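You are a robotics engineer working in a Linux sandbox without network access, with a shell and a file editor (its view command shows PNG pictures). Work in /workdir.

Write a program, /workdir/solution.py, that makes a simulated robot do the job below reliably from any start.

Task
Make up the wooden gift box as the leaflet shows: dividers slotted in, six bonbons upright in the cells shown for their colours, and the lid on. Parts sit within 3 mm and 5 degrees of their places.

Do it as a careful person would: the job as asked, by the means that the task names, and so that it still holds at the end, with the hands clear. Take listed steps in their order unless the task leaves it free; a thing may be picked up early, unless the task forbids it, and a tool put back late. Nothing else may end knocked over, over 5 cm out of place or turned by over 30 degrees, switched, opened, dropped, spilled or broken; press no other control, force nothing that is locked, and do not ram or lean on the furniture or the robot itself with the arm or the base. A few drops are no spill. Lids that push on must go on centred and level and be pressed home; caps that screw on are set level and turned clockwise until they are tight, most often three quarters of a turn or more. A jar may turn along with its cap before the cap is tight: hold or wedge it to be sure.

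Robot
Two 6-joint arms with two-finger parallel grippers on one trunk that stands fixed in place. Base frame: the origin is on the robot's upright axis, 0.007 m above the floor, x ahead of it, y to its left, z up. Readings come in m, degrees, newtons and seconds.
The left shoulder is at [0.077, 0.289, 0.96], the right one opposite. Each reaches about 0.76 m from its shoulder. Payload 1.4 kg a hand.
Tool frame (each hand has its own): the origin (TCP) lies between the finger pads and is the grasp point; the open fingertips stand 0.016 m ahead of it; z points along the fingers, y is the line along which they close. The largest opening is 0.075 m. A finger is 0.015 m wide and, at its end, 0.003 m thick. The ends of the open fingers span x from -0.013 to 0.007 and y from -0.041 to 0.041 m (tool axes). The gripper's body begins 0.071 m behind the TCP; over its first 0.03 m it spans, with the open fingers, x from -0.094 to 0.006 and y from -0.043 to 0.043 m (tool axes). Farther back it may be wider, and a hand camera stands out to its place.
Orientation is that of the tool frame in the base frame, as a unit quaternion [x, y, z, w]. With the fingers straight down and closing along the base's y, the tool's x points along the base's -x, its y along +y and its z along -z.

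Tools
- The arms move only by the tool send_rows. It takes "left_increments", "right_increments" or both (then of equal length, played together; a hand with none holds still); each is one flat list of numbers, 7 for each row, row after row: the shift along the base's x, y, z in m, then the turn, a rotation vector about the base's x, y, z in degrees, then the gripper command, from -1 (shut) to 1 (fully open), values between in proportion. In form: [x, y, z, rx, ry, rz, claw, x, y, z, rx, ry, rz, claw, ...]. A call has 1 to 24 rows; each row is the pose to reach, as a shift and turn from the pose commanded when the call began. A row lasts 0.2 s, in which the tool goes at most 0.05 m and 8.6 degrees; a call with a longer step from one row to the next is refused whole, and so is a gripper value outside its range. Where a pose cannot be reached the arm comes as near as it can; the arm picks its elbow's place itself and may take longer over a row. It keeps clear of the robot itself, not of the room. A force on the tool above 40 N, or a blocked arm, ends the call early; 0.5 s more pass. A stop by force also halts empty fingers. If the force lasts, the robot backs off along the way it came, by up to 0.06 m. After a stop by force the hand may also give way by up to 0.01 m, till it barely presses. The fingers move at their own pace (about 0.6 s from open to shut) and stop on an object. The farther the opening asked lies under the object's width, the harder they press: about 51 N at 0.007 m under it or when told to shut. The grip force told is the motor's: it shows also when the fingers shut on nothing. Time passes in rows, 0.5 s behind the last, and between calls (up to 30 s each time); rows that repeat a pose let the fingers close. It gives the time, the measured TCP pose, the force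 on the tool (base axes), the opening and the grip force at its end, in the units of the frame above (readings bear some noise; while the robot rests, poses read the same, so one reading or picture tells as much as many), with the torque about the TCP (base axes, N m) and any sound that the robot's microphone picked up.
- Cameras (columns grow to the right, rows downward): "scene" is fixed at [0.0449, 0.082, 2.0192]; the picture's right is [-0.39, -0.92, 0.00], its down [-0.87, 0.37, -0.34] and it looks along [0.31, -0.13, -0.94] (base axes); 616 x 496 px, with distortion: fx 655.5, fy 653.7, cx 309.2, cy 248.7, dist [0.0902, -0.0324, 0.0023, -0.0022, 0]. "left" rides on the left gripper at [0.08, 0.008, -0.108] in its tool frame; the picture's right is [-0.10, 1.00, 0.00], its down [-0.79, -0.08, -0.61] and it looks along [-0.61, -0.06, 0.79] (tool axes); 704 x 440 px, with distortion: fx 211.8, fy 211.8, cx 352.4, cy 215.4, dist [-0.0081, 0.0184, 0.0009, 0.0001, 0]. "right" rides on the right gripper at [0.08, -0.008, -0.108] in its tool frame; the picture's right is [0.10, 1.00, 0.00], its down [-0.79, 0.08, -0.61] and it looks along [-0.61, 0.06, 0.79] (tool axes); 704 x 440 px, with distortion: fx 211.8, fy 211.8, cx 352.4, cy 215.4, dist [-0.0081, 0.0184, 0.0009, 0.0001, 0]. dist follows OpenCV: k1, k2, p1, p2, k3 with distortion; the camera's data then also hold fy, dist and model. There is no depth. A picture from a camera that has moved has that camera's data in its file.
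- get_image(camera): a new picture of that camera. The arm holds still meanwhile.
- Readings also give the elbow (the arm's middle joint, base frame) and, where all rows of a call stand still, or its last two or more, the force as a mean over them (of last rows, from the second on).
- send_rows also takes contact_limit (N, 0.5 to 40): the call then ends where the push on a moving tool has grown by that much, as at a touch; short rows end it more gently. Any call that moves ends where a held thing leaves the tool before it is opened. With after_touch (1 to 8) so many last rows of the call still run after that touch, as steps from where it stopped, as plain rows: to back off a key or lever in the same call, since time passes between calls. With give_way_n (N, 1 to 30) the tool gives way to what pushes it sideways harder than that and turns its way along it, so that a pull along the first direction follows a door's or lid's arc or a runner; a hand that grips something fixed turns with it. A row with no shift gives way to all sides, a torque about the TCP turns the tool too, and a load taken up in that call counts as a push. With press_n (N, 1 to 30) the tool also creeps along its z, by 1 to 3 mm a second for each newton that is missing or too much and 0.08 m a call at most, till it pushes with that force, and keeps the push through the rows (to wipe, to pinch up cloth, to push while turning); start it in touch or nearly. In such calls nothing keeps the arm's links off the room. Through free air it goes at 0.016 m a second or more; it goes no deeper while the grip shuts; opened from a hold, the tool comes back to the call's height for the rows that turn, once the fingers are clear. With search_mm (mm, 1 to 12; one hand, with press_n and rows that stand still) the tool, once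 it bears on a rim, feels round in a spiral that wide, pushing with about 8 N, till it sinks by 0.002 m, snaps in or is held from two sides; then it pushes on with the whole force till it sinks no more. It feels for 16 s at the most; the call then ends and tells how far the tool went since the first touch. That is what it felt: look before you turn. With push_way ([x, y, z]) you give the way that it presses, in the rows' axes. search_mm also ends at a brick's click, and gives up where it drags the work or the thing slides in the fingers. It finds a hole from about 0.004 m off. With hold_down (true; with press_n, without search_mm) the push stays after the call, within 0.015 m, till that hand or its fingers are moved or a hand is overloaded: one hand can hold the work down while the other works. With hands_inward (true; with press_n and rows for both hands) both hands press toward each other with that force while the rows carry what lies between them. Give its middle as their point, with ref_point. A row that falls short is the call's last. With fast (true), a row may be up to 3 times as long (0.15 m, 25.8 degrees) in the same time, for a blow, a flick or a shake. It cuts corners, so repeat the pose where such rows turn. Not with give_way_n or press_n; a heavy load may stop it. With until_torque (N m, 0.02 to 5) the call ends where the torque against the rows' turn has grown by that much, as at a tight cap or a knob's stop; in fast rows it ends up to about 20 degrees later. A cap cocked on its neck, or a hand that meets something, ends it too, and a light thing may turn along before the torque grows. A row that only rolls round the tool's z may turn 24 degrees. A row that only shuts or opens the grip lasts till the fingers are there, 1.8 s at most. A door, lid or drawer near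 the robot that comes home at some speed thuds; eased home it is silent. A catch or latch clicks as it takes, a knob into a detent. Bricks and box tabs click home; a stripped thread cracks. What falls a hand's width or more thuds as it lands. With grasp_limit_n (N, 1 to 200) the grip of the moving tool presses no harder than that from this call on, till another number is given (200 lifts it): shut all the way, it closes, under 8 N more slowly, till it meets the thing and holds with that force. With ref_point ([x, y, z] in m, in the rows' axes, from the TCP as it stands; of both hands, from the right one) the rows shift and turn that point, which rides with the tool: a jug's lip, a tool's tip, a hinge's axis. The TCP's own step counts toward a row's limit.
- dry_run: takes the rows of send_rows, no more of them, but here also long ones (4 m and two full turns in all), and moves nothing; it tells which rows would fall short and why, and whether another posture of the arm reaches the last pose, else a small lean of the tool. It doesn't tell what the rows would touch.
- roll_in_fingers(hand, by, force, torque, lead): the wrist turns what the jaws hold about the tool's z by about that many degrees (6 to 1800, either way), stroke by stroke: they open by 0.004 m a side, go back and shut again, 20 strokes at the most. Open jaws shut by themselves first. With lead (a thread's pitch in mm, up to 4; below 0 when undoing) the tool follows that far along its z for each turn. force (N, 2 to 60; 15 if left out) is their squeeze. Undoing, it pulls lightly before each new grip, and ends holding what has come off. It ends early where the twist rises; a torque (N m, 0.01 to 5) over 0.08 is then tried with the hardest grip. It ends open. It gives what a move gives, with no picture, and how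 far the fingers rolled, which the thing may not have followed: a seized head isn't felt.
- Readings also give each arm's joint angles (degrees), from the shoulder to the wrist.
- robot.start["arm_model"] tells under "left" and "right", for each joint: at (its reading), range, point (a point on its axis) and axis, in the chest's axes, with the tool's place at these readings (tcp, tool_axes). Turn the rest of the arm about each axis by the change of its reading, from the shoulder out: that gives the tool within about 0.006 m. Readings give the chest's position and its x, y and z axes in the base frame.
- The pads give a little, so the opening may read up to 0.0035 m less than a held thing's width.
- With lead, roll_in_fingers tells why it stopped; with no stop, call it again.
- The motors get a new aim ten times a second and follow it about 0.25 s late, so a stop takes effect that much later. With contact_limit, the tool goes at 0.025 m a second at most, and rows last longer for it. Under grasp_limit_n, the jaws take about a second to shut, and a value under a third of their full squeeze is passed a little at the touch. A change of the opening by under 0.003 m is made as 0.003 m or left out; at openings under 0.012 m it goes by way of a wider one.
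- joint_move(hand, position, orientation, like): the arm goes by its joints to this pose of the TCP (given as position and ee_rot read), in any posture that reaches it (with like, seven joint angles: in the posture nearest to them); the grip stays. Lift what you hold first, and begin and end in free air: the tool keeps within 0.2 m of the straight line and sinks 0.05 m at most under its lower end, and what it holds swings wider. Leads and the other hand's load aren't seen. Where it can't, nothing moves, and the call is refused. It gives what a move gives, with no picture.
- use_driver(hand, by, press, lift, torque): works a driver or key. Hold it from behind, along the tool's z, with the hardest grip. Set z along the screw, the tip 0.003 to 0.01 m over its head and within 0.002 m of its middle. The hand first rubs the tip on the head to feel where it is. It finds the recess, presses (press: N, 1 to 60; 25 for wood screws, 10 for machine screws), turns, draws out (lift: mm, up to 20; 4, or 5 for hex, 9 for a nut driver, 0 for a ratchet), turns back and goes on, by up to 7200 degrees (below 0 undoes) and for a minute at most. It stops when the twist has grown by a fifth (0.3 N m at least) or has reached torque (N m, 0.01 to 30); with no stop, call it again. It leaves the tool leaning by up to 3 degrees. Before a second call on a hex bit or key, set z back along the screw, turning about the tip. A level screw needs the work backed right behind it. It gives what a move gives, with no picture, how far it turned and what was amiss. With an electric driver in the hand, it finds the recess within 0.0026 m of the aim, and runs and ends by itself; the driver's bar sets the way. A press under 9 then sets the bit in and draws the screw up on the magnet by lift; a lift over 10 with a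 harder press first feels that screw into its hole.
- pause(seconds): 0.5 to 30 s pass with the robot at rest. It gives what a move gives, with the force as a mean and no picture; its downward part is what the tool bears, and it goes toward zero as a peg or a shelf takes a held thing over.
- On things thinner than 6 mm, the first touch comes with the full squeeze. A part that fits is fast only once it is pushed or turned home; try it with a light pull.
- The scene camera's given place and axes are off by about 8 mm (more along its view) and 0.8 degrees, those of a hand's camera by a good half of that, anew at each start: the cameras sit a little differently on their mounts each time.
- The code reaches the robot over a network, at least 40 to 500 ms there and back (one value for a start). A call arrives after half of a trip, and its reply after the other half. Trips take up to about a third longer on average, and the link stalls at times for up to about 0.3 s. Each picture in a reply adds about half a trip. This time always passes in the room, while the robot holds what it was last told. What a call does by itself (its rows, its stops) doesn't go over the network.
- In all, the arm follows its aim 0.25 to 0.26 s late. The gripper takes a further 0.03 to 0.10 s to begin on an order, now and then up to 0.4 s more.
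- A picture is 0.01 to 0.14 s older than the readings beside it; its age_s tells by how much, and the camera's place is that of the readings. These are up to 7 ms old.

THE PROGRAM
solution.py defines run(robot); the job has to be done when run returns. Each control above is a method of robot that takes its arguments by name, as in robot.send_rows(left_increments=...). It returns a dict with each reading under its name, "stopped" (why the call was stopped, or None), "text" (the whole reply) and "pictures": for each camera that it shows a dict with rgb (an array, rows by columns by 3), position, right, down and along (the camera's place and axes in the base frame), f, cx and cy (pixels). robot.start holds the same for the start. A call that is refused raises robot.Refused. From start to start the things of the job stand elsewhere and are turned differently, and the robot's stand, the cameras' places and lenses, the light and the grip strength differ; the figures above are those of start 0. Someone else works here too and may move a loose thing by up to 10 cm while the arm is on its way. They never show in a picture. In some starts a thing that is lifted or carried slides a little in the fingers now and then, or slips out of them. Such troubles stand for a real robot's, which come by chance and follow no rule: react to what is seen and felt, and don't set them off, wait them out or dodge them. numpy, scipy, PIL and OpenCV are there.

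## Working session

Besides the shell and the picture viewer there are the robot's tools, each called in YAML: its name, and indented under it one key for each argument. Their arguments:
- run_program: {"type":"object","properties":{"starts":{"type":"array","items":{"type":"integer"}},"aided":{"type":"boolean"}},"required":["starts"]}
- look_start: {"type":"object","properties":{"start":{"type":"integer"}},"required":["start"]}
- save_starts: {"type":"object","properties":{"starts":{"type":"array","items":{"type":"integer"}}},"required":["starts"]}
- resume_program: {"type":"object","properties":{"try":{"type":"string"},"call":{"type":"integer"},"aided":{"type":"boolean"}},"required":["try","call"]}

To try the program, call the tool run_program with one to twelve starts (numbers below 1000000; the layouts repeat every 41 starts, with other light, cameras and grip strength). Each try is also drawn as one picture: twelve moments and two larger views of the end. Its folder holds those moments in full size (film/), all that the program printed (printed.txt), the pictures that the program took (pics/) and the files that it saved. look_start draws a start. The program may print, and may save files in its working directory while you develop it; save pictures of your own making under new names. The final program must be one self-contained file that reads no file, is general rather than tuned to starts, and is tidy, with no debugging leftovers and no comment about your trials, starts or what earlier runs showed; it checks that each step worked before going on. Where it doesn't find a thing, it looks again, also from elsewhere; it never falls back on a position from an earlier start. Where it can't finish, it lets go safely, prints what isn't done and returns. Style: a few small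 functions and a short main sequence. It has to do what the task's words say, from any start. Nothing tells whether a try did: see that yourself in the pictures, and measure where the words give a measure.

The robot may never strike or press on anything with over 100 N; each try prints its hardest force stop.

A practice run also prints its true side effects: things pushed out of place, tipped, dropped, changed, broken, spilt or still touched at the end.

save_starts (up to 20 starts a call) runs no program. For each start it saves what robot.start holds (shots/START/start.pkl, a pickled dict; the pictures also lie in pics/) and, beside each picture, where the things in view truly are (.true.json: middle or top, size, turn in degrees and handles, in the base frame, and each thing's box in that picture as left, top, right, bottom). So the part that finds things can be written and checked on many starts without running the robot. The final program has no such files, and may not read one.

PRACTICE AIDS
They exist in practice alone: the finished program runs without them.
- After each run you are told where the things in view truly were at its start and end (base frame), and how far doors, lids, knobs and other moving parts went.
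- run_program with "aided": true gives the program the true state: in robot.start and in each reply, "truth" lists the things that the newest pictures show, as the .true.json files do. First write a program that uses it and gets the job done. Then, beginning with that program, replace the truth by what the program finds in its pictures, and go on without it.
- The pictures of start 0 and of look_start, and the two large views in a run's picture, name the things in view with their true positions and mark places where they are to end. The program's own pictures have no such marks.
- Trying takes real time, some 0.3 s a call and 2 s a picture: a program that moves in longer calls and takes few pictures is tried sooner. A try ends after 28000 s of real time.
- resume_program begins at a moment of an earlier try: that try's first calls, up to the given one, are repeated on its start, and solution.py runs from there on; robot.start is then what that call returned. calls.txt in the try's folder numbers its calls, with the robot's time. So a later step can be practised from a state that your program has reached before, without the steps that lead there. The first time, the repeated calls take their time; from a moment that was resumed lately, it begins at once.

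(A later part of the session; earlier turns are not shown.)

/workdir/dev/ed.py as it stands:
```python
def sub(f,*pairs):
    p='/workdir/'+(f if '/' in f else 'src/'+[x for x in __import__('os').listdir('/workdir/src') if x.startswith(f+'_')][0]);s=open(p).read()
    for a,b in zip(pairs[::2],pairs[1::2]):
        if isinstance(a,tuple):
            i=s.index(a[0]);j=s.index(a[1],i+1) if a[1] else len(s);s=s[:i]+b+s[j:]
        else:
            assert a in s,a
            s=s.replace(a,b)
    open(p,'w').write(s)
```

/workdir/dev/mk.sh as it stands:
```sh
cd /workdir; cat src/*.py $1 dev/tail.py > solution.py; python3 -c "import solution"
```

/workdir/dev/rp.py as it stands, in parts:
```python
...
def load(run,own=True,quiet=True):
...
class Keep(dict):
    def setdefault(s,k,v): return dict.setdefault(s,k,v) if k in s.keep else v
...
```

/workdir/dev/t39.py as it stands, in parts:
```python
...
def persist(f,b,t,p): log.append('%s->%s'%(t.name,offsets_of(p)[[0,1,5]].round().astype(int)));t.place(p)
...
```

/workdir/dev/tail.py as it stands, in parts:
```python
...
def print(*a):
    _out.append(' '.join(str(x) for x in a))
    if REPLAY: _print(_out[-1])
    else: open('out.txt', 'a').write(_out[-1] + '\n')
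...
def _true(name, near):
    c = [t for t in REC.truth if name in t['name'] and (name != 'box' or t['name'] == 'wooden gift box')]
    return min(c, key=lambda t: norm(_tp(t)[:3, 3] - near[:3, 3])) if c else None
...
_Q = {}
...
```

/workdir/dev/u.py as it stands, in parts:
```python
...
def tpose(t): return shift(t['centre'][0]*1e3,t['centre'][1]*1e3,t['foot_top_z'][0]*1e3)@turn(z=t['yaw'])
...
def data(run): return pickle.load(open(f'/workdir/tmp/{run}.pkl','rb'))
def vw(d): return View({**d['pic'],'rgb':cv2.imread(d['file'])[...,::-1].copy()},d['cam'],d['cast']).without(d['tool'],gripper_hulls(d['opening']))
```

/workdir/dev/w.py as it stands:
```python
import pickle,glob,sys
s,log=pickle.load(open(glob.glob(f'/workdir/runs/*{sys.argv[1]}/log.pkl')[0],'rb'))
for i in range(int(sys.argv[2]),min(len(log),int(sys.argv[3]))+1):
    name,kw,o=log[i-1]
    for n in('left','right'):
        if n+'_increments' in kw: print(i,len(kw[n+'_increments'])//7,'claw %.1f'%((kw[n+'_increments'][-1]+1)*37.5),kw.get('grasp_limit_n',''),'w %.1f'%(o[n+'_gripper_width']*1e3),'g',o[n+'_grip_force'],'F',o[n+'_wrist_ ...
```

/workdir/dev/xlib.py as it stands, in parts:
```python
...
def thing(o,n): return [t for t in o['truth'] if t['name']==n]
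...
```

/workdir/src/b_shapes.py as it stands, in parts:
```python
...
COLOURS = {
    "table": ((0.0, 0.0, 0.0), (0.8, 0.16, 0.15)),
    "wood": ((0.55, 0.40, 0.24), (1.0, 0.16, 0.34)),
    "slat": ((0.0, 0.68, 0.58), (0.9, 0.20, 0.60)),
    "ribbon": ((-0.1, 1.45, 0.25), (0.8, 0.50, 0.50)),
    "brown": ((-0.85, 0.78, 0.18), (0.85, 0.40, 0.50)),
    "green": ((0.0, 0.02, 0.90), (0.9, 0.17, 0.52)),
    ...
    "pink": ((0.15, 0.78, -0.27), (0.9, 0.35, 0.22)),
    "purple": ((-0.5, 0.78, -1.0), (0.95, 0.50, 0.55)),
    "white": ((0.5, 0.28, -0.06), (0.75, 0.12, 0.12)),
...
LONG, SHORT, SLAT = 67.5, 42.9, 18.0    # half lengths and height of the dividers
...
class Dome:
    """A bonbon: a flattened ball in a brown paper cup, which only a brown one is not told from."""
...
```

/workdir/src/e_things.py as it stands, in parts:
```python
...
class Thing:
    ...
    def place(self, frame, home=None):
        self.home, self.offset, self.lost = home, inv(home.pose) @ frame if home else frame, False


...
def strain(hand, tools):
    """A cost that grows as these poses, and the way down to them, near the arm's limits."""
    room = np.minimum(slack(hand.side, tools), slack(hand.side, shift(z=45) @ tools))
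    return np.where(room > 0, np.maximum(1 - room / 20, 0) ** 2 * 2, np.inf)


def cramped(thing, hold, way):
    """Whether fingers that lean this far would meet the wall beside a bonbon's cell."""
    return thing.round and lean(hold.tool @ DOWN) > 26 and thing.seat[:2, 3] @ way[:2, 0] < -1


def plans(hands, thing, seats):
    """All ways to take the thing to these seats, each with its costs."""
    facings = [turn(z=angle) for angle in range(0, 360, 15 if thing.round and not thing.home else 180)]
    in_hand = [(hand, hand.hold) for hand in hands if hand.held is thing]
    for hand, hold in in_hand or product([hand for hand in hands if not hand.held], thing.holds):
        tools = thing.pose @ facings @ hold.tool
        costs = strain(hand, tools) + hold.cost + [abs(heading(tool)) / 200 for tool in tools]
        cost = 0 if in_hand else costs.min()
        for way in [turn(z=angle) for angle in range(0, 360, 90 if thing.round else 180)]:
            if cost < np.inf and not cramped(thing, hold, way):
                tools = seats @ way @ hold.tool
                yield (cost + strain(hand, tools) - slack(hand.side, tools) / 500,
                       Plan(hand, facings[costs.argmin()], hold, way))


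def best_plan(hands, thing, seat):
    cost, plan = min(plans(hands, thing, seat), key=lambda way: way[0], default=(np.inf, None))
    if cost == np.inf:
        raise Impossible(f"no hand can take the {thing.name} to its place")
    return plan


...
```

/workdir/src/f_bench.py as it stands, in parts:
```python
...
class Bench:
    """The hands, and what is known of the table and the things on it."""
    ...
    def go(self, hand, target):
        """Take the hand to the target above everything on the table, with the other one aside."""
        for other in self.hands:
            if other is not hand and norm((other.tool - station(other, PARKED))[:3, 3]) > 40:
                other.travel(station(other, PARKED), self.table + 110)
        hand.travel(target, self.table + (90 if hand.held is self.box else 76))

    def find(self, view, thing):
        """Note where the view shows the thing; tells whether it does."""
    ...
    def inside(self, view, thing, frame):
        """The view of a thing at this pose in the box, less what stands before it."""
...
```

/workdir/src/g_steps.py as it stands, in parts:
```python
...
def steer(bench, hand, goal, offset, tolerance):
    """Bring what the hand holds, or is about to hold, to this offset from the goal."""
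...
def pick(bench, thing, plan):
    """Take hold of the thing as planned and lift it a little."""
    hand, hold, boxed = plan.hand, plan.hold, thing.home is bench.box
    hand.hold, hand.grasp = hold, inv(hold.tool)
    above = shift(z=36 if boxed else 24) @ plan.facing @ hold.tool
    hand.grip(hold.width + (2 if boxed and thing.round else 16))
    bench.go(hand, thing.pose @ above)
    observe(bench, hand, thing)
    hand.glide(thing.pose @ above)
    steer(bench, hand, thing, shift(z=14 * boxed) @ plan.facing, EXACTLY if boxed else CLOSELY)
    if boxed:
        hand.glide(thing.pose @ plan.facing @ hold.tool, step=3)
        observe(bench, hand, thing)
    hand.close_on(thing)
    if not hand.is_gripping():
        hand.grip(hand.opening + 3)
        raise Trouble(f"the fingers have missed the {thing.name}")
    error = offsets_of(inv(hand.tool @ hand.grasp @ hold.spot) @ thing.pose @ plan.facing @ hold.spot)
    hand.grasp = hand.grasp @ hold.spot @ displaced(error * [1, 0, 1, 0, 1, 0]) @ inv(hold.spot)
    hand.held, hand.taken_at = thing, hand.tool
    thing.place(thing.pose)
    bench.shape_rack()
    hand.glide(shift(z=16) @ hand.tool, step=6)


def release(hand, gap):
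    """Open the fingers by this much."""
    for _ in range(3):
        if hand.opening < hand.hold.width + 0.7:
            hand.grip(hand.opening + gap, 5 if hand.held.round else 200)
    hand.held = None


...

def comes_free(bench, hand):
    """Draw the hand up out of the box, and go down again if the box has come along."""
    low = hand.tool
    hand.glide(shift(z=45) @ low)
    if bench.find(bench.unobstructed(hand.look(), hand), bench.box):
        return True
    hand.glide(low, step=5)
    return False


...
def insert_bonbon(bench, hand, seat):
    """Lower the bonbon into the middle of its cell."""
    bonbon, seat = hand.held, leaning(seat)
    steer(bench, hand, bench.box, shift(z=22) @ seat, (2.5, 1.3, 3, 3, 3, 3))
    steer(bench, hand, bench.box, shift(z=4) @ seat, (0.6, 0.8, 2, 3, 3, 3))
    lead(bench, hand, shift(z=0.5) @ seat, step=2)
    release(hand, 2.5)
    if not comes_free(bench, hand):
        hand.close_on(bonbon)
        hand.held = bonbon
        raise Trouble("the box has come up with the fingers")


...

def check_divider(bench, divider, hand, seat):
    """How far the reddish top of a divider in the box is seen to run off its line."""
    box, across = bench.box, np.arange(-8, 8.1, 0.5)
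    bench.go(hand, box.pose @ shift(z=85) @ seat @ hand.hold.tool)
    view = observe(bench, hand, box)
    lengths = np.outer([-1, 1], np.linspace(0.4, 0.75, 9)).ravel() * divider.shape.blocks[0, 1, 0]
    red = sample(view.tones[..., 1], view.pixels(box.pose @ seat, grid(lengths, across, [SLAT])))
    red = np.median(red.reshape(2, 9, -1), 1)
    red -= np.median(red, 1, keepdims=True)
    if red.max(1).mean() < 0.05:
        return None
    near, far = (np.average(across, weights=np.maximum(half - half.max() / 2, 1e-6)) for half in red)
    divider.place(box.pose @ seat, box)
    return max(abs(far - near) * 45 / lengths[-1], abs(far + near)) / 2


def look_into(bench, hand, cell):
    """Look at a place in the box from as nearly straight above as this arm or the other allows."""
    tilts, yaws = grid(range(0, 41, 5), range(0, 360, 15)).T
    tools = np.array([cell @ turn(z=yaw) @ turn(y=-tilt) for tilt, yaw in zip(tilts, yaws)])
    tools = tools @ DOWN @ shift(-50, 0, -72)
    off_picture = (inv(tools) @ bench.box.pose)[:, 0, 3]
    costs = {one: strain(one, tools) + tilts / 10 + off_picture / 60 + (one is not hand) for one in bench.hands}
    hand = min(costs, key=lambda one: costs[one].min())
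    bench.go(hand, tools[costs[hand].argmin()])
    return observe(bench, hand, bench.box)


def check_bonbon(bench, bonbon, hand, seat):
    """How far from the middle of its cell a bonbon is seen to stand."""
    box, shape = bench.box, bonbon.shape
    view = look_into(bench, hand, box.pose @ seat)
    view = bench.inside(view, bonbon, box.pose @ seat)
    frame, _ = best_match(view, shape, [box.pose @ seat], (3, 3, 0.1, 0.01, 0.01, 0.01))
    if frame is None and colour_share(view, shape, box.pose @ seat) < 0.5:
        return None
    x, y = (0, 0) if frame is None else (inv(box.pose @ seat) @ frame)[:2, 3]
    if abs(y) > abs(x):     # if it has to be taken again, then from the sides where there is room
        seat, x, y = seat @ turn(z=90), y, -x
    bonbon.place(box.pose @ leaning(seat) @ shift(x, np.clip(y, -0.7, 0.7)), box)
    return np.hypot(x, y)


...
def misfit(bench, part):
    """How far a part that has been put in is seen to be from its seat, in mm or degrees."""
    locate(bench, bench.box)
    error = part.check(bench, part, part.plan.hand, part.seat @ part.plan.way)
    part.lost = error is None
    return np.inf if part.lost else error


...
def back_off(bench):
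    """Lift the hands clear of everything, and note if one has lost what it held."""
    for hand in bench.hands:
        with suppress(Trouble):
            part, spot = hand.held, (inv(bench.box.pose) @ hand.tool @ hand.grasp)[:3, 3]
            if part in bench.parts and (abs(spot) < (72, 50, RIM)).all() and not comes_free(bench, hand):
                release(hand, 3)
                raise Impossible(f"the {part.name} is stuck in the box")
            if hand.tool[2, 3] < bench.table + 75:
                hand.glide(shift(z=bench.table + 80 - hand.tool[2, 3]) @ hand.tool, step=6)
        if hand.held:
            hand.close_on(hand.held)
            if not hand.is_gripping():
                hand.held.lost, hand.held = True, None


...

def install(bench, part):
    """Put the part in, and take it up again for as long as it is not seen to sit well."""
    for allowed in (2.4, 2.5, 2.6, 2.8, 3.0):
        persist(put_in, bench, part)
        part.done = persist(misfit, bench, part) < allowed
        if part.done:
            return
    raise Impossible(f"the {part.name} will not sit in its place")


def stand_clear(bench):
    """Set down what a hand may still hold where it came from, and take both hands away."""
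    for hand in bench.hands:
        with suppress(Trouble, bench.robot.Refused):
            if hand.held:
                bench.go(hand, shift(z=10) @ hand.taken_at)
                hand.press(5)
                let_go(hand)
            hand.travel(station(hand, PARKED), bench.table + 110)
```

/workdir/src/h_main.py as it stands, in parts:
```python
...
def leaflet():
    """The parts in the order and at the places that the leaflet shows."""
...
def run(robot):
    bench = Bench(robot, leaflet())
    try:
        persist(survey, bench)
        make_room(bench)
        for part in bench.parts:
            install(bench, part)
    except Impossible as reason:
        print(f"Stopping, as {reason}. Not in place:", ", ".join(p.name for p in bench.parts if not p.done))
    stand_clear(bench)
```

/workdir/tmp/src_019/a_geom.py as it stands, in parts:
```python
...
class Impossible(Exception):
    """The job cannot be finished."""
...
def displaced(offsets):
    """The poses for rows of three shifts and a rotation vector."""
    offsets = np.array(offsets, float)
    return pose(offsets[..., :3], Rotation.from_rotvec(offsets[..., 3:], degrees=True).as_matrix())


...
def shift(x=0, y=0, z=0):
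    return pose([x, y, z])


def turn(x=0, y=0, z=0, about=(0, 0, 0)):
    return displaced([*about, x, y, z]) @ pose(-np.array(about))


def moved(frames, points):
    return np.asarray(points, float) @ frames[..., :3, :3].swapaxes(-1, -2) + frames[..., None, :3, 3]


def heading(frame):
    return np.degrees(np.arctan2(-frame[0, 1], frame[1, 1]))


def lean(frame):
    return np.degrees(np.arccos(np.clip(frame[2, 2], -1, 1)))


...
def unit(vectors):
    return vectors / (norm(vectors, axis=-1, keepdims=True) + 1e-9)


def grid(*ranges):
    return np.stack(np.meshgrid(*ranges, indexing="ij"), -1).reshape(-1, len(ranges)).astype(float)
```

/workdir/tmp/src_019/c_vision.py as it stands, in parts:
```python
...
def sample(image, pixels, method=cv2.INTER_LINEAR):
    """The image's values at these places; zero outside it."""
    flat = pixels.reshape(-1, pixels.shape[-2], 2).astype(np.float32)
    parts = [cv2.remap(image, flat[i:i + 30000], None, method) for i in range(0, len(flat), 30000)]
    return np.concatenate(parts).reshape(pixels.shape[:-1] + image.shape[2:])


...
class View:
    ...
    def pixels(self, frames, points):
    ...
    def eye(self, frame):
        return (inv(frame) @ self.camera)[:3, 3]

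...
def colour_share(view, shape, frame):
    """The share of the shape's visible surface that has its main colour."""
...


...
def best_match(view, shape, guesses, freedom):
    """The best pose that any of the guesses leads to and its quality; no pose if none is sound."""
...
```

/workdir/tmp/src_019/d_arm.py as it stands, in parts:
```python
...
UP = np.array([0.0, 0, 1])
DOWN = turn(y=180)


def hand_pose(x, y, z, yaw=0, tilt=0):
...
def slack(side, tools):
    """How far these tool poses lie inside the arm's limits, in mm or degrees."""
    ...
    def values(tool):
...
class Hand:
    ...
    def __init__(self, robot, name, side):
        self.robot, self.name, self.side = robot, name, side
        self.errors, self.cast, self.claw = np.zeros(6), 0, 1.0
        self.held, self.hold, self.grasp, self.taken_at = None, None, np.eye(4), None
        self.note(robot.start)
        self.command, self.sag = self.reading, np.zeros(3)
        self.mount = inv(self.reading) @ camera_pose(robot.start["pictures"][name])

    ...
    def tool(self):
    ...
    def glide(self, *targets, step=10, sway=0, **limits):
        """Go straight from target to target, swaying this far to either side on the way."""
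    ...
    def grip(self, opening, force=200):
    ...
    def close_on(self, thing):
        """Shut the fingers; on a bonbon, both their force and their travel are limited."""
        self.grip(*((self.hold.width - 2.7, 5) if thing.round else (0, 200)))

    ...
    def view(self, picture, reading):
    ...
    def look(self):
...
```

```bash
cd /workdir/dev && cat > t43.py <<'E'
from u import *
import re
def tb(d,B):
    t=[t for t in d['truth'] if t['name']=='wooden gift box'][0];T=tpose(t);return T@turn(z=180*round(heading(inv(T)@B)/180))
S=[]
for f in sorted(glob.glob('/workdir/tmp/0[12][90]_start*.pkl')):
    run=os.path.basename(f)[:-4];D=data(run);out=open(f'/workdir/runs/{run}/out.txt').read()
    for n,name in re.findall(r'SEAT #(\d+) (\w+) bonbon',out):
        d=D[int(n)];B=d['found']['box'];t=[t for t in d['truth'] if t['name']==name+' bonbon'][0]
        T=(inv(tb(d,B))@tpose(t))[:3,3]
        if T[2]<8: S.append((run,n,name,d,B,T))
class R: start=pickle.load(open('/workdir/shots/0/start.pkl','rb'))
def views():
    for run,n,name,d,B,T in S:
        b=Bench(R,leaflet());b.box.place(B);p=[p for p in b.parts if p.name.startswith(name)][0]
        for q in b.parts[:3]: q.done=True
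        yield run,n,name,p,b.inside(vw(d),p,B@p.seat),B,T
if __name__=='__main__':
  res={}
  for run,n,name,p,v,B,T in views():
    for zf in (0.1,3,8):
        f,q=best_match(v,p.shape,[B@p.seat],(3,3,zf,.01,.01,.01))
        if f is None: print(run,n,name,zf,'none');continue
        c=moved(inv(B)@f,[(0,0,15)])[0];e=v.eye(B);c2=e+(c-e)*(20-e[2])/(c[2]-e[2])
        w=unit((c2-e)[:2]);err=(c2-T)[:2]
        res.setdefault(zf,[]).append((name,err@w,np.cross([*w,0],[*err,0])[2],c[2]-20,q,norm(err)))
  for zf,r in res.items():
    a=np.array([x[1:] for x in r]);print(zf,len(a),'mean',a.mean(0).round(2).tolist(),'sd',a.std(0).round(2).tolist(),np.sort(a[:,4])[-5:])
    if zf==8:
      for name in('green','brown','pink','orange','white','purple'):
        a=np.array([x[1:] for x in r if x[0]==name]);print('   ',name,len(a),a.mean(0).round(2).tolist(),a.std(0).round(2).tolist())
E
python3 t43.py; cat > t44.py <<'E'
from u import *
import re
C={}
for f in sorted(glob.glob('/workdir/tmp/0[12][590]_start*.pkl')):
    run=os.path.basename(f)[:-4];D=data(run);seen={}
    for n,d in D.items():
        for name,P in d['before'].items():
            if 'bonbon' in name and norm((P-d['tool'])[:3,3])<60 and name not in d.get('in',{}) and seen.get(name,0)<3:
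                seen[name]=seen.get(name,0)+1
                P=d['found'].get(name,P);c=name.split()[0];v=vw(d);s=Dome(c)
                C.setdefault(c,[]).append([*np.median(sample(v.tones,v.pixels(P,s.spots[0][1])),0),colour_share(v,s,P)])
for c,a in C.items():
    a=np.array(a);print(c,len(a),COLOURS[c],'min',a.min(0).round(2).tolist(),'med',np.median(a,0).round(2).tolist(),'max',a.max(0).round(2).tolist())
E
python3 t44.py
```

```text
019_start36 205 pink 0.1 none
019_start36 205 pink 3 none
019_start36 205 pink 8 none
020_start77 215 pink 0.1 none
0.1 63 mean [0.03, 0.1, 0.01, 0.81, 0.67] sd [0.57, 0.48, 0.01, 0.1, 0.34] [1.2 1.3 1.3 1.4 1.4]
3 64 mean [0.02, 0.04, 1.7, 0.93, 0.66] sd [0.58, 0.46, 2.1, 0.07, 0.33] [1.1 1.2 1.3 1.3 1.3]
8 64 mean [0.0, 0.04, 1.94, 0.93, 0.66] sd [0.57, 0.46, 2.27, 0.08, 0.32] [1.1 1.1 1.2 1.3 1.4]
    green 13 [0.29, 0.16, 2.49, 0.95, 0.71] [0.55, 0.43, 0.84, 0.04, 0.31]
    brown 11 [-0.42, -0.18, -0.4, 0.86, 0.86] [0.55, 0.56, 3.4, 0.08, 0.29]
    pink 11 [0.05, -0.06, 2.9, 0.95, 0.57] [0.48, 0.39, 1.6, 0.07, 0.23]
    orange 9 [-0.02, -0.09, 1.83, 0.96, 0.67] [0.62, 0.39, 1.05, 0.05, 0.31]
    white 9 [0.06, 0.18, 1.78, 0.97, 0.49] [0.46, 0.28, 0.89, 0.04, 0.29]
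    purple 11 [0.02, 0.22, 2.92, 0.89, 0.61] [0.49, 0.46, 2.38, 0.08, 0.36]
green 47 ((0.0, 0.02, 0.9), (0.9, 0.17, 0.52)) min [-0.47, -0.04, 0.78, 0.88] med [-0.08, 0.0, 1.14, 0.94] max [0.31, 0.07, 1.2, 1.0]
brown 43 ((-0.85, 0.78, 0.18), (0.85, 0.4, 0.5)) min [-1.29, 0.71, 0.11, 0.44] med [-1.05, 0.78, 0.32, 0.94] max [-0.68, 0.97, 0.51, 1.0]
pink 39 ((0.15, 0.78, -0.27), (0.9, 0.35, 0.22)) min [-0.28, 0.69, -0.38, 0.62] med [0.13, 0.84, -0.31, 1.0] max [0.68, 1.01, -0.24, 1.0]
orange 33 ((0.25, 0.73, 1.1), (0.85, 0.2, 0.55)) min [-0.1, 0.68, 1.19, 0.88] med [0.25, 0.74, 1.2, 0.94] max [0.6, 0.83, 1.2, 1.0]
white 30 ((0.5, 0.28, -0.06), (0.75, 0.12, 0.12)) min [0.18, 0.22, -0.1, 0.75] med [0.54, 0.28, -0.05, 1.0] max [0.97, 0.36, -0.02, 1.0]
purple 36 ((-0.5, 0.78, -1.0), (0.95, 0.5, 0.55)) min [-1.03, 0.68, -1.54, 0.25] med [-0.67, 0.96, -1.24, 0.88] max [-0.31, 1.27, -0.94, 1.0]
```

```bash
cd /workdir && cat > dev/y <<'E'
#!/usr/bin/env python3
"""true state in the box through a run (aided): changes and the last one"""
import sys,glob,pickle,numpy as np
CELL=dict(green=(1,1),brown=(0,1),pink=(-1,1),orange=(1,-1),white=(0,-1),purple=(-1,-1))
for d in sorted(glob.glob(f'/workdir/runs/{sys.argv[1]}*')):
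    s,log=pickle.load(open(d+'/log.pkl','rb'));last={};o=[]
    for n,(name,kw,r) in enumerate(log,1):
        T=r.get('truth') if name=='get_image' else None
        b=[t for t in T or [] if t['name']=='wooden gift box']
        if not b: continue
        b=b[0];a=np.radians(b['yaw']);M=np.array([[np.cos(a),np.sin(a),0],[-np.sin(a),np.cos(a),0],[0,0,1]])
        for t in T:
            p=M@(np.array(t['centre'])-b['centre'])*1e3;k=t['name'].split()[0]
            if abs(p[0])>70 or abs(p[1])>50 or p[2]>-5.5: continue
            if k=='short': k+='+-'[int(p[0]<0)];v=(t['yaw']-b['yaw'])%180-90
            elif k in CELL and not t['tilt']: v=np.hypot(abs(p[0])-44.4*abs(CELL[k][0]),abs(p[1])-22.45)
            else: continue
            if k in last and abs(v)-abs(last[k])>(1.5 if 'short' in k else 1.2): o.append('#%d %s %.1f>%.1f'%(n,k,last[k],v))
            last[k]=v
    print(d[14:],' '.join('%.1f'%v for v in last.values()),'|',*o)
E
chmod +x dev/y; dev/y 020; dev/s 020_start44 315 332 | cut -c1-118; python3 dev/w.py 020_start44 320 331
```

```text
020_start44 2.0 0.0 | #347 short+ 0.0>2.0
020_start47 -2.0 1.0 | #130 short+ 0.0>9.0 #210 short- 0.0>-2.0
020_start52 2.0 0.0 |
020_start54 0.0 0.0 |
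020_start57 0.0 -3.0 | #193 short- 1.0>-10.0
020_start62 1.0 12.0 | #117 short+ 0.0>12.0
020_start69 3.0 2.0 | #180 short- 0.0>-6.0 #240 short+ -1.0>-6.0
020_start73 1.0 1.0 |
020_start74 -1.0 0.0 |
020_start77 0.0 0.0 |
 #315 box [-21.9 3.9 53.9 -3.0 18.9 15.5] q 0.97 F [-3 2 0] z 2.1
 SEAT #315 purple bonbon 3.1 [-2.9 -1.1] T[-2.8 -0.9 0.5] 0 0.83
 PICK #315 purple bonbon left at [479.8 33.9 749.4] tilt 20 yaw 28 to yaw -62
 #320 purple bonbon [-4.4 -1.5 35.9 0.2 0.2 -0.5] q 0.00 F [1 -1 0] z 7.2
 #323 purple bonbon [0.3 -1.6 15.4 0.3 0.2 0.0] q 0.00 F [-3 2 1] z 6.5
 #325 purple bonbon [-1.1 1.4 11.3 0.3 0.2 0.1] q 0.00 F [-3 1 0] z 7.0
 #327 purple bonbon [-0.1 0.2 14.6 0.5 0.3 0.1] q 0.00 F [2 -1 0] z 7.1
 #329 purple bonbon [-1.3 0.7 -1.7 0.5 0.3 0.1] q 0.00 F [2 -1 -1] z 7.4
321 3 claw 30.4  w 29.8 g 0.0 F [-1.9, 1.3, 0.1] z 817.2
322 16 claw 30.4  w 29.8 g 0.1 F [-2.7, 1.5, 0.7] z 795.1
324 11 claw 30.4  w 29.8 g 0.0 F [-2.6, 1.4, 0.2] z 791.7
326 13 claw 30.4  w 29.8 g 0.0 F [2.5, -1.2, -0.1] z 795.1
328 10 claw 30.4  w 29.8 g 0.0 F [2.5, -1.2, -0.6] z 779.2
330 3 claw 25.7 5 w 24.6 g 11.2 F [1.5, -0.4, -0.6] z 779.1
331 7 claw 25.7  w 24.6 g 10.8 F [0.6, 0.4, -1.3] z 791.6
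```

```bash
cd /workdir/dev && cat > t45.py <<'E'
from u import *
import re
for f in sorted(glob.glob('/workdir/tmp/%s_start*.pkl'%sys.argv[1])):
    run=os.path.basename(f)[:-4];D=data(run);out=open(f'/workdir/runs/{run}/out.txt').read();s,log=pickle.load(open(f'/workdir/runs/{run}/log.pkl','rb'))
    for n,name in re.findall(r'SEAT #(\d+) (\w+) bonbon',out):
        m=max(k for k in D if k<int(n) and D[k]['held']);a,b=D[m],D[int(n)];k=min(k for k in D if k>m);h=a['hand']
        def tr(d,nm): return [tpose(t) for t in d['truth'] if t['name']==nm]
        B0,B1=tr(a,'wooden gift box')[0],tr(b,'wooden gift box')[0];H=turn(z=heading(a['tool']))[:2,:2].T
        rel=round(heading(inv(B0)@a['tool'])/90)%2
        def err(d,B):
            t=tr(d,name+' bonbon')
            if not t: return np.array([np.nan]*2),0
            p=(inv(B)@t[0])[:2,3];c=np.array([44.4*round(p[0]/44.4),22.45*np.sign(p[1])]);return H@B[:2,:2]@(p-c),(H@B[:2,:2]@c)
        e0,_=err(a,B0);e1,c=err(b,B1)
        def ya(d,B): return {np.sign((inv(B)@t)[0,3]):heading(inv(B)@t)%180-90 for t in tr(d,'short divider')}
        y0,y1=ya(a,B0),ya(b,B1);dy=max([y1[k]-y0[k] for k in y0 if k in y1],key=abs,default=0)
        P=[np.array(log[i-1][2][h+'_position'])*1e3 for i in (m-1,m+1,k-2,k-1)];dP=[np.r_[H@(q-p)[:2],(q-p)[2]] for p,q in zip(P,P[1:])]
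        F=np.array(log[m][2][h+'_wrist_force'])
        if abs(dy)>1.5 or norm(e1)>2.1 or norm(e1-e0)>1.8: print(run[9:],n,name[:2],h[0],'YX'[rel],c.round().astype(int),e0,e1,'dy%.0f'%dy,'box',H@(B1-B0)[:2,3],dP[0],dP[1],dP[2][:2],'F%.0f'%F[2])
        else: print('YX'[rel],end='')
E
python3 t45.py 020 | sed 's/  */ /g; s/\[ /[/g'
```

```text
Y44 183 br r Y [1 -22] [1. 0.9] [2.7 -0.1] dy0 box [0. 0.] [1.7 -1. -1.6] [-0.1 0.2 0.1] [-0.6 -1.6] F-0
44 211 pi r Y [45 -21] [-1.3 -1.1] [1.3 -0.4] dy1 box [0. 0.] [2.9 0.8 -0.6] [-2.1 0. -2.5] [0.4 -0.7] F-0
YY44 315 pu r Y [44 23] [-2.3 -1.7] [-2.7 -1. ] dy-0 box [-1.4 -0.4] [-1.1 0.9 -2.4] [0.9 0.2 -0.6] [0.1 0.4] F0
44 350 pu l X [-23 44] [-1.2 -0.4] [-0.3 -0.9] dy2 box [-0.4 1.4] [-0.7 0.7 -3.4] [0.7 0.3 0.2] [-0.7 -0.2] F2
47 133 gr r X [-23 44] [0.1 -0.1] [-0.2 -3.4] dy9 box [-1.5 2.8] [-1.1 0.2 -2.6] [0.7 -0.1 -0.5] [-0.6 0.1] F3
XY47 213 pi r X [-21 -45] [-0.1 1.3] [0.1 0.4] dy-2 box [0. 0.] [-0.1 -0.1 -1.7] [0. -0.6 -1.7] [-0.6 -0.2] F2
47 238 or r X [21 45] [0.7 0.8] [1.1 -1.2] dy-6 box [-0.2 1. ] [0.1 0.2 -0.9] [0.3 0.2 0.7] [-0.4 -0.3] F2
XYXXXXX52 278 pu r X [23 -44] [-3.2 1. ] [-3.2 2. ] dy1 box [0. 0.] [-0.1 0.2 -2.3] [1. -0.6 -0.2] [1.3 0.2] F1
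XYYYYYYXX57 170 pi r X [23 44] [0.8 -2.1] [0. -0.] dy0 box [0. 0.] [-0.4 0.3 -4. ] [0.3 0. -0.8] [0. 1.6] F5
57 196 or l X [24 44] [-0.7 -0.8] [0.8 -2.4] dy-11 box [-0.8 2.1] [0.1 0.1 -2.5] [0.5 0.6 -0.9] [-0.7 0.3] F3
57 220 wh l X [22 -1] [0.2 0.2] [-0.5 0.8] dy4 box [0. 0.] [-0.8 -0.7 -2.7] [0.3 0.6 -0.7] [-1. -0.4] F0
X62 119 gr l X [22 -1] [1.2 -0.5] [-19.8 2.5] dy12 box [-1. 2.] [-0.4 -0.2 -3.7] [1. 0.9 -2.1] [0. 0.] F6
XX69 183 pi r X [-22 -45] [-2.2 -0.2] [-0.4 2.7] dy-6 box [-1.4 -1.7] [0.8 0.1 -2. ] [0.9 0.6 -1.4] [0.7 -0.1] F-0
Y69 245 or r X [23 44] [0.8 -0.7] [0.8 -1.5] dy-5 box [0.7 2.9] [1. 0.6 -2.1] [0.1 0.6 -0.1] [1.5 0.9] F3
69 275 wh r X [22 0] [0.1 -0.1] [1.6 1.6] dy9 box [0. 0.] [0.3 -0.1 -3.5] [1.8 1.2 -0.1] [0.1 -1.2] F0
69 308 pu r X [22 -45] [-1.8 0.7] [-1.5 1.6] dy8 box [0. 0.] [0.7 -0.6 -4.9] [0.1 0.1 -0.1] [1.3 -0.3] F2
69 338 pu l Y [44 22] [1.8 -0.3] [2. 0.7] dy0 box [0. 0.] [-0.2 1. -2.9] [-0.6 -0.5 -2.1] [0.5 0.7] F3
YYXYYXY74 140 br l X [-22 1] [2.4 -0.4] [2.4 -0.4] dy0 box [0. 0.] [1. -0.4 -2.5] [0.3 0.2 -0.7] [0.6 -0.4] F1
XYX77 128 gr r Y [45 22] [3.9 -1.2] [3.8 -0.2] dy0 box [-0.1 1. ] [-0.3 1.2 -2.1] [-0.2 -0.3 -0.3] [0.9 -0.6] F5
YY77 215 pi r Y [-44 22] [3.4 -0.9] [3.3 0.1] dy0 box [-1. -0.1] [0.1 -0.3 -3.9] [-0.1 0.1 -0.3] [1. -1.1] F1
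```

```bash
cd /workdir && sed -i "s/or p\[2\]>-5.5: continue/or p[2]>(-5.5 if k=='short' else -1.5): continue/" dev/y && dev/y 020; cd dev; cat > t46.py <<'E'
from u import *
import re
from t43 import tb
def swivel(view, seat, half, wl):
    angles = np.arange(-16, 16.1, 0.5)
    frames = seat @ displaced(np.outer(angles, [0, 0, 0, 0, 0, 1]))
    pixels = view.pixels(frames, grid(np.linspace(-0.9, 0.9, 40) * half, [0, -3.2, 3.2], [SLAT]))
    glow = sample(view.tones, pixels) @ wl
    glow = glow.reshape(len(angles), -1, 3)
    ridge = np.clip(glow[..., 0] - glow[..., 1:].mean(-1), -.3, .3).mean(1)
    return angles[ridge.argmax()], ridge.max()
W=[[0,1,0],[.25,1,0],[.5,1,0],[.25,1,-.2]];res={}
for f in sorted(glob.glob('/workdir/tmp/0[12][590]_start*.pkl')):
    run=os.path.basename(f)[:-4];D=data(run);out=open(f'/workdir/runs/{run}/out.txt').read()
    for n,name in re.findall(r'SEAT #(\d+) (\w+) [bd]',out):
        d=D[int(n)]
        if 'box' not in d['found'] or run<'019' and name not in('long','short'): continue
        B=d['found']['box'];v=vw(d);T=[inv(tb(d,B))@tpose(t) for t in d['truth'] if t['name']=='short divider']
        for s in (-1,1):
            t=[t for t in T if norm(t[:3,3]-[22.2*s,0,5])<4]
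            if name=='short' and np.sign((inv(B)@d['tool'])[0,3])!=s: continue
            for i,w in enumerate(W):
                a,c=swivel(v,B@shift(22.2*s,0,5)@turn(z=90),SHORT,w)
                if t: res.setdefault((i,'own' if name=='short' else 'over'),[]).append((a-(heading(t[0])%180-90),c))
                elif name=='long': res.setdefault((i,'absent'),[]).append((0,c));res.setdefault((i,'long'),[]).append(swivel(v,B@shift(z=5),LONG,w))
for k,a in sorted(res.items()):
    a=np.array(a);print(W[k[0]],k[1],len(a),'sd %.2f'%a[:,0].std(),np.sort(abs(a[:,0]))[-3:],np.percentile(a[:,1],[0,10,50,100]).round(3).tolist())
E
python3 t46.py
```

```text
020_start44 2.0 0.0 0.8 2.7 1.1 0.7 0.4 1.3 | #347 short+ 0.0>2.0
020_start47 -2.0 1.0 1.1 1.1 0.9 1.8 0.9 1.4 | #130 short+ 0.0>9.0 #210 short- 0.0>-2.0
020_start52 2.0 0.0 2.0 0.6 0.7 2.9 0.8 1.8 | #227 green 1.3>2.7 #327 orange 1.5>2.9
020_start54 0.0 0.0 0.5 0.6 0.5 0.9 1.6 2.7 |
020_start57 0.0 -3.0 1.1 2.3 3.8 2.5 1.0 2.6 | #193 short- 1.0>-10.0 #193 pink 0.0>3.9 #277 purple 1.2>2.6
020_start62 1.0 12.0 | #117 short+ 0.0>12.0
020_start69 3.0 2.0 2.2 0.9 1.1 2.1 2.3 2.1 | #180 short- 0.0>-6.0 #180 brown 0.1>1.6 #240 short+ -1.0>-6.0 #240 pink 0.5>1.9
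020_start73 1.0 1.0 1.1 1.9 0.2 2.1 1.3 0.6 | #289 orange 0.9>2.1
020_start74 -1.0 0.0 0.6 2.4 0.2 1.2 0.6 |
020_start77 0.0 0.0 2.3 0.4 3.3 | #213 green 1.0>2.3
[0, 1, 0] absent 40 sd 0.00 [0. 0. 0.] [-0.001, -0.0, 0.001, 0.003]
[0, 1, 0] long 40 sd 0.29 [0.5 1.  1. ] [0.097, 0.106, 0.122, 0.151]
[0, 1, 0] over 132 sd 8.72 [17.5 17.5 21. ] [-0.006, 0.015, 0.038, 0.121]
[0, 1, 0] own 35 sd 0.48 [1. 1. 1.] [0.03, 0.048, 0.074, 0.09]
[0.25, 1, 0] absent 40 sd 0.00 [0. 0. 0.] [-0.003, -0.002, -0.001, 0.002]
[0.25, 1, 0] long 40 sd 0.22 [0.5 0.5 0.5] [0.137, 0.141, 0.161, 0.196]
[0.25, 1, 0] over 132 sd 1.99 [ 3.  14.5 15. ] [0.044, 0.076, 0.146, 0.284]
[0.25, 1, 0] own 35 sd 0.41 [0.5 1.  1. ] [0.134, 0.137, 0.154, 0.183]
[0.5, 1, 0] absent 40 sd 0.00 [0. 0. 0.] [-0.007, -0.005, -0.002, 0.003]
[0.5, 1, 0] long 40 sd 0.00 [0. 0. 0.] [0.172, 0.176, 0.202, 0.232]
[0.5, 1, 0] over 132 sd 0.53 [1.5 1.5 1.5] [0.087, 0.176, 0.259, 0.295]
[0.5, 1, 0] own 35 sd 0.42 [0.5 1.  1.5] [0.193, 0.215, 0.238, 0.27]
[0.25, 1, -0.2] absent 40 sd 0.00 [0. 0. 0.] [-0.005, -0.003, -0.001, 0.003]
[0.25, 1, -0.2] long 40 sd 0.18 [0.5 0.5 0.5] [0.134, 0.138, 0.16, 0.179]
[0.25, 1, -0.2] over 132 sd 0.52 [1.  1.  1.5] [0.065, 0.123, 0.182, 0.286]
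[0.25, 1, -0.2] own 35 sd 0.39 [0.5 1.  1. ] [0.132, 0.149, 0.167, 0.211]
```

```bash
cd /workdir && dev/s 020_start44 266 300 | cut -c1-118;dev/s 020_start44 333 345 | cut -c1-118;  python3 dev/w.py 020_start44 282 286; V='(3,(282,90,422,220),4)' python3 dev/rp.py 020_start44 272 281 329 333
```

```text
 #269 purple bonbon [-2.6 5.2 23.5 -0.3 0.1 0.2] q 0.98 F [0 0 0] z 3.7
 #272 purple bonbon [-4.9 0.0 6.9 -0.4 -0.3 0.2] q 0.90 F [0 0 1] z -1.6
Trying again: the hand does not come into line with the purple bonbon
 BACK #272
 PICK #273 purple bonbon right at [483.3 -189.5 740.8] tilt 20 yaw -5 to yaw 28
 #276 purple bonbon [3.3 0.2 18.1 -0.3 0.0 -0.3] q 1.00 F [-1 0 2] z 3.4
 #279 purple bonbon [-4.2 -1.2 2.8 -0.4 0.1 -0.3] q 0.90 F [-1 0 1] z -0.9
 #281 purple bonbon [0.9 -0.7 1.4 -0.3 -0.4 -0.4] q 0.97 F [0 0 2] z -0.7
Trying again: the right hand was stopped: stopped in row 18 (right hand): the held thing left the tool; the commanded 
 BACK #284
 #287 [-0.0 -0.2 51.8 0.6 -0.1 -0.2] T[-2.7 -0.3 53.5] 1 q 0.99 0.75 slid [-0.6 1.5 0.2] F-1 w24.6
 #289 [0.7 -1.6 23.8 3.5 -0.0 -0.1] T[-2.0 -3.0 25.5] 3 q 1.00 0.81 slid [-0.6 1.5 0.2] F0 w24.6
 #291 [0.9 -1.6 22.1 3.6 0.1 -0.1] T[-1.5 -2.2 23.5] 3 q 1.00 0.75 slid [-0.6 1.5 0.2] F0 w24.6
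 #293 [-1.2 0.2 19.1 3.4 0.2 0.0] T[-4.1 -0.7 20.5] 4 q 1.00 0.75 slid [-0.6 1.5 0.2] F0 w24.6
 #295 [0.1 0.9 7.0 3.7 0.1 0.1] T[-2.7 -0.3 8.5] 4 q 1.00 0.44 slid [-0.6 1.5 0.2] F0 w24.6
 #297 [0.9 1.0 6.5 3.7 0.1 0.1] T[-1.4 0.1 7.5] 4 q 1.00 0.31 slid [-0.6 1.5 0.2] F1 w24.6
 #299 [-1.1 0.7 1.5 3.6 0.3 0.0] T[-3.6 0.2 2.5] 4 q 1.00 0.00 slid [-0.6 1.5 0.2] F1 w24.6
 #334 [-2.3 0.8 48.4 0.2 -0.0 0.3] T[-3.8 1.0 48.5] 4 q 0.99 0.71 slid [1.1 1.8 -0.2] F-1 w24.6
 #336 [-0.8 1.4 22.8 3.7 0.0 0.0] T[-1.6 0.9 22.5] 0 q 0.98 0.00 slid [1.1 1.8 -0.2] F1 w24.6
 #338 [-1.0 0.4 4.3 3.8 -0.1 -0.1] T[-2.1 0.1 4.5] 0 q 0.97 0.00 slid [1.1 1.8 -0.2] F1 w24.6
 #340 [0.8 1.2 3.8 4.2 0.0 0.1] T[0.2 -0.0 3.5] 0 q 0.98 0.00 slid [1.1 1.8 -0.2] F1 w24.6
 #342 [-0.1 0.5 3.4 4.3 0.0 0.1] T[-1.2 -0.4 3.5] 0 q 0.98 0.00 slid [1.1 1.8 -0.2] F1 w24.6
282 3 claw 25.7 5 w 27.5 g 3.0 F [0.3, -0.5, 1.3] z 782.6
283 7 claw 25.7  w 27.5 g 3.1 F [1.9, 0.6, -1.2] z 795.9
284 18 claw 25.7  w 24.6 g 10.9 F [-0.9, -1.0, -0.1] z 841.7
285 3 claw 25.7 5 w 24.6 g 10.8 F [-1.3, -0.8, 0.0] z 841.7
286 7 claw 25.7  w 24.6 g 11.2 F [-2.7, -2.2, -1.0] z 841.5
```

View /workdir/tmp/a.png

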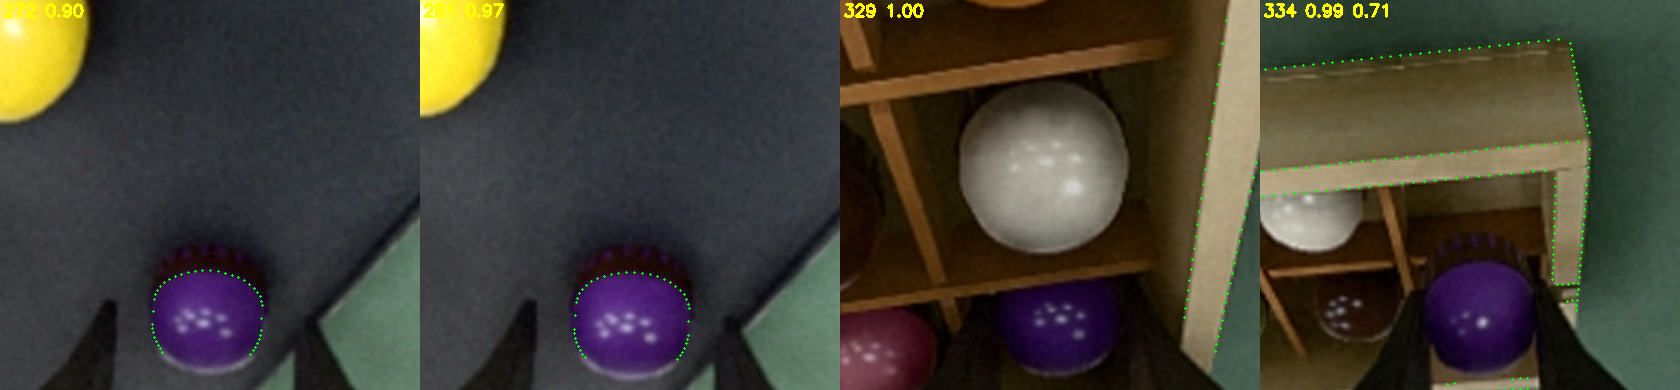

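```bash
cd /workdir/dev && cat > e3.py <<'E'
from ed import sub
sub('b','"brown": ((-0.85, 0.78, 0.18), (0.85, 0.40, 0.50))','"brown": ((-0.93, 0.78, 0.22), (0.9, 0.40, 0.52))',
'"purple": ((-0.5, 0.78, -1.0), (0.95, 0.50, 0.55))','"purple": ((-0.6, 0.88, -1.13), (1.0, 0.58, 0.68))')
sub('e','''            if cost < np.inf and not cramped(thing, hold, way):
                tools = seats @ way @ hold.tool
                yield (cost + strain(hand, tools) - slack(hand.side, tools) / 500,
''','''            if cost < np.inf:
                tools = seats @ way @ hold.tool
                yield (cost + crowding(thing, hold, way) + strain(hand, tools) - slack(hand.side, tools) / 500,
''',
('def cramped','def plans'),'''def crowding(thing, hold, way):
    """A cost for fingers in a cell that would lean on its wall or open against a short divider."""
    if not thing.round:
        return 0
    return np.inf if lean(hold.tool @ DOWN) > 26 and thing.seat[:2, 3] @ way[:2, 0] < -1 else 5 * abs(way[0, 1])


''')
sub('d','self.errors, self.cast, self.claw = np.zeros(6), 0, 1.0','self.errors, self.cast, self.claw, self.spread = np.zeros(6), 0, 1.0, 75',
'(self.hold.width - 2.7, 5)','(self.hold.width - 2.2, GENTLY)','DOWN = turn(y=180)\n','DOWN = turn(y=180)\nGENTLY = 3      # newtons of grip on a bonbon\n')
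sub('g','''    hand.grip(hold.width + (2 if boxed and thing.round else 16))
''','''    hand.spread = hold.width + (16 if not boxed else 2 if thing.round else 8)
    hand.grip(hand.spread)
''',
('def release','def comes_free'),'''def release(hand, opening):
    """Open the fingers this wide, and see that they have come off the thing."""
    for _ in range(3):
        if hand.opening < hand.hold.width + 1.1:
            hand.grip(max(opening, hand.opening + 2), GENTLY if hand.held.round else 200)
    hand.held = None


def let_go(hand):
    release(hand, hand.spread)
    hand.glide(shift(z=45) @ hand.tool)


''',
('    steer(bench, hand, bench.box, shift(z=4) @ seat','    if not comes_free'),'''    steer(bench, hand, bench.box, shift(z=2.5) @ seat, (0.6, 0.7, 1.6, 3, 3, 3))
    release(hand, hand.hold.width + 2)
''','release(hand, 3)','release(hand, hand.hold.width + 2)',
('def check_divider','def look_into'),'',
'''def check_bonbon''','''def check_divider(bench, divider, hand, seat):
    """How far a divider is seen to be askew; its top is lighter and redder than what lies beside it."""
    box, angles = bench.box, np.arange(-16, 16.1, 0.5)
    view = look_into(bench, hand, box.pose @ seat)
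    points = grid(np.linspace(-0.9, 0.9, 40) * divider.shape.blocks[0, 1, 0], [0, -3.2, 3.2], [SLAT])
    pixels = view.pixels(box.pose @ seat @ [turn(z=angle) for angle in angles], points)
    glow = (sample(view.tones, pixels) @ [0.5, 1, 0]).reshape(len(angles), -1, 3)
    ridge = np.clip(glow @ [1, -0.5, -0.5], -0.3, 0.3).mean(1)
    if ridge.max() < 0.04:
        return None
    divider.place(box.pose @ seat @ turn(z=angles[ridge.argmax()] / 2), box)
    return 0.6 * abs(angles[ridge.argmax()])


def check_bonbon''',
('    frame, _ = best_match(view, shape, [box.pose @ seat]','    if abs(y) > abs(x)'),'''    frame, _ = best_match(view, shape, [box.pose @ seat], (3, 3, 3, 0.01, 0.01, 0.01))
    if frame is None:
        return None
    spot, eye = (inv(box.pose @ seat) @ frame)[:3, 3], view.eye(frame) - 15 * UP
    x, y, _ = spot - eye * spot[2] / eye[2]
''',
'''    part.lost = error is None
    return np.inf if part.lost else error
''','''    if error is None:
        part.place(bench.box.pose @ part.seat)
        part.lost = True
    return np.inf if part.lost else error
''',
('def install','def stand_clear'),'''def install(bench, part):
    """Put the part in, and again until it is seen to sit well; tells whether it had to be handled."""
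    for tries, allowed in enumerate((2.5, 2.1, 2.3, 2.5, 2.7, 2.9)):
        if tries:
            persist(put_in, bench, part)
        part.done = part.plan is not None and persist(misfit, bench, part) < allowed
        if part.done:
            return tries > 0
    raise Impossible(f"the {part.name} will not sit in its place")


''')
sub('h','''        for part in bench.parts:
            install(bench, part)
''','''        *contents, lid = bench.parts
        for _ in range(4):      # each round also checks that the last one nudged nothing
            if not any([install(bench, part) for part in contents]):
                break
        install(bench, lid)
''')
E
python3 e3.py; cat > x1.py <<'E'

def run(robot):
    bench = Bench(robot, leaflet())
    persist(survey, bench)
    for name, full in (('brown', 0), ('purple', 0), ('pink', 1)):
        part = [p for p in bench.parts if name in p.name][0]
        plan = best_plan(bench.hands, part, part.pose)
        hand = plan.hand; hand.hold, hand.grasp = plan.hold, inv(plan.hold.tool); _Q['facing'] = plan.facing
        hand.grip(44)
        bench.go(hand, part.pose @ shift(z=24) @ plan.facing @ plan.hold.tool)
        for dz in (3, 1, -1, -3, -5):
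          try:
            bench.find(hand.look(), part)
            steer(bench, hand, part, shift(z=dz) @ plan.facing, (2, 2, 1, 3, 3, 3))
            z = (inv(part.pose) @ hand.tool @ hand.grasp)[2, 3]; z0 = hand.tool[2, 3]
            hand.grip(0 if full else 26.2, 3); low = hand.tool
            o = [z, low[2, 3] - z0, hand.opening, hand.squeeze]
            try: hand.glide(shift(z=6) @ low); o += [hand.opening, hand.squeeze]; hand.glide(shift(z=14) @ low, shift(z=2) @ low, shift(z=14) @ low, step=14)
            except Trouble: o += [-1]
            o += [hand.opening, hand.squeeze]
            hand.look(); t = _true(name, part.pose)
            print('EXP', name, np.array(o), t['centre'][2], t['tilt'], t['size'])
            hand.glide(low, step=4); hand.grip(44, 3)
          except Trouble as e: print('EXP', e); hand.grip(44, 3)
        hand.glide(shift(z=45) @ hand.tool)
E
cd ..; sh dev/mk.sh dev/x1.py
```

```text
(no output)
```

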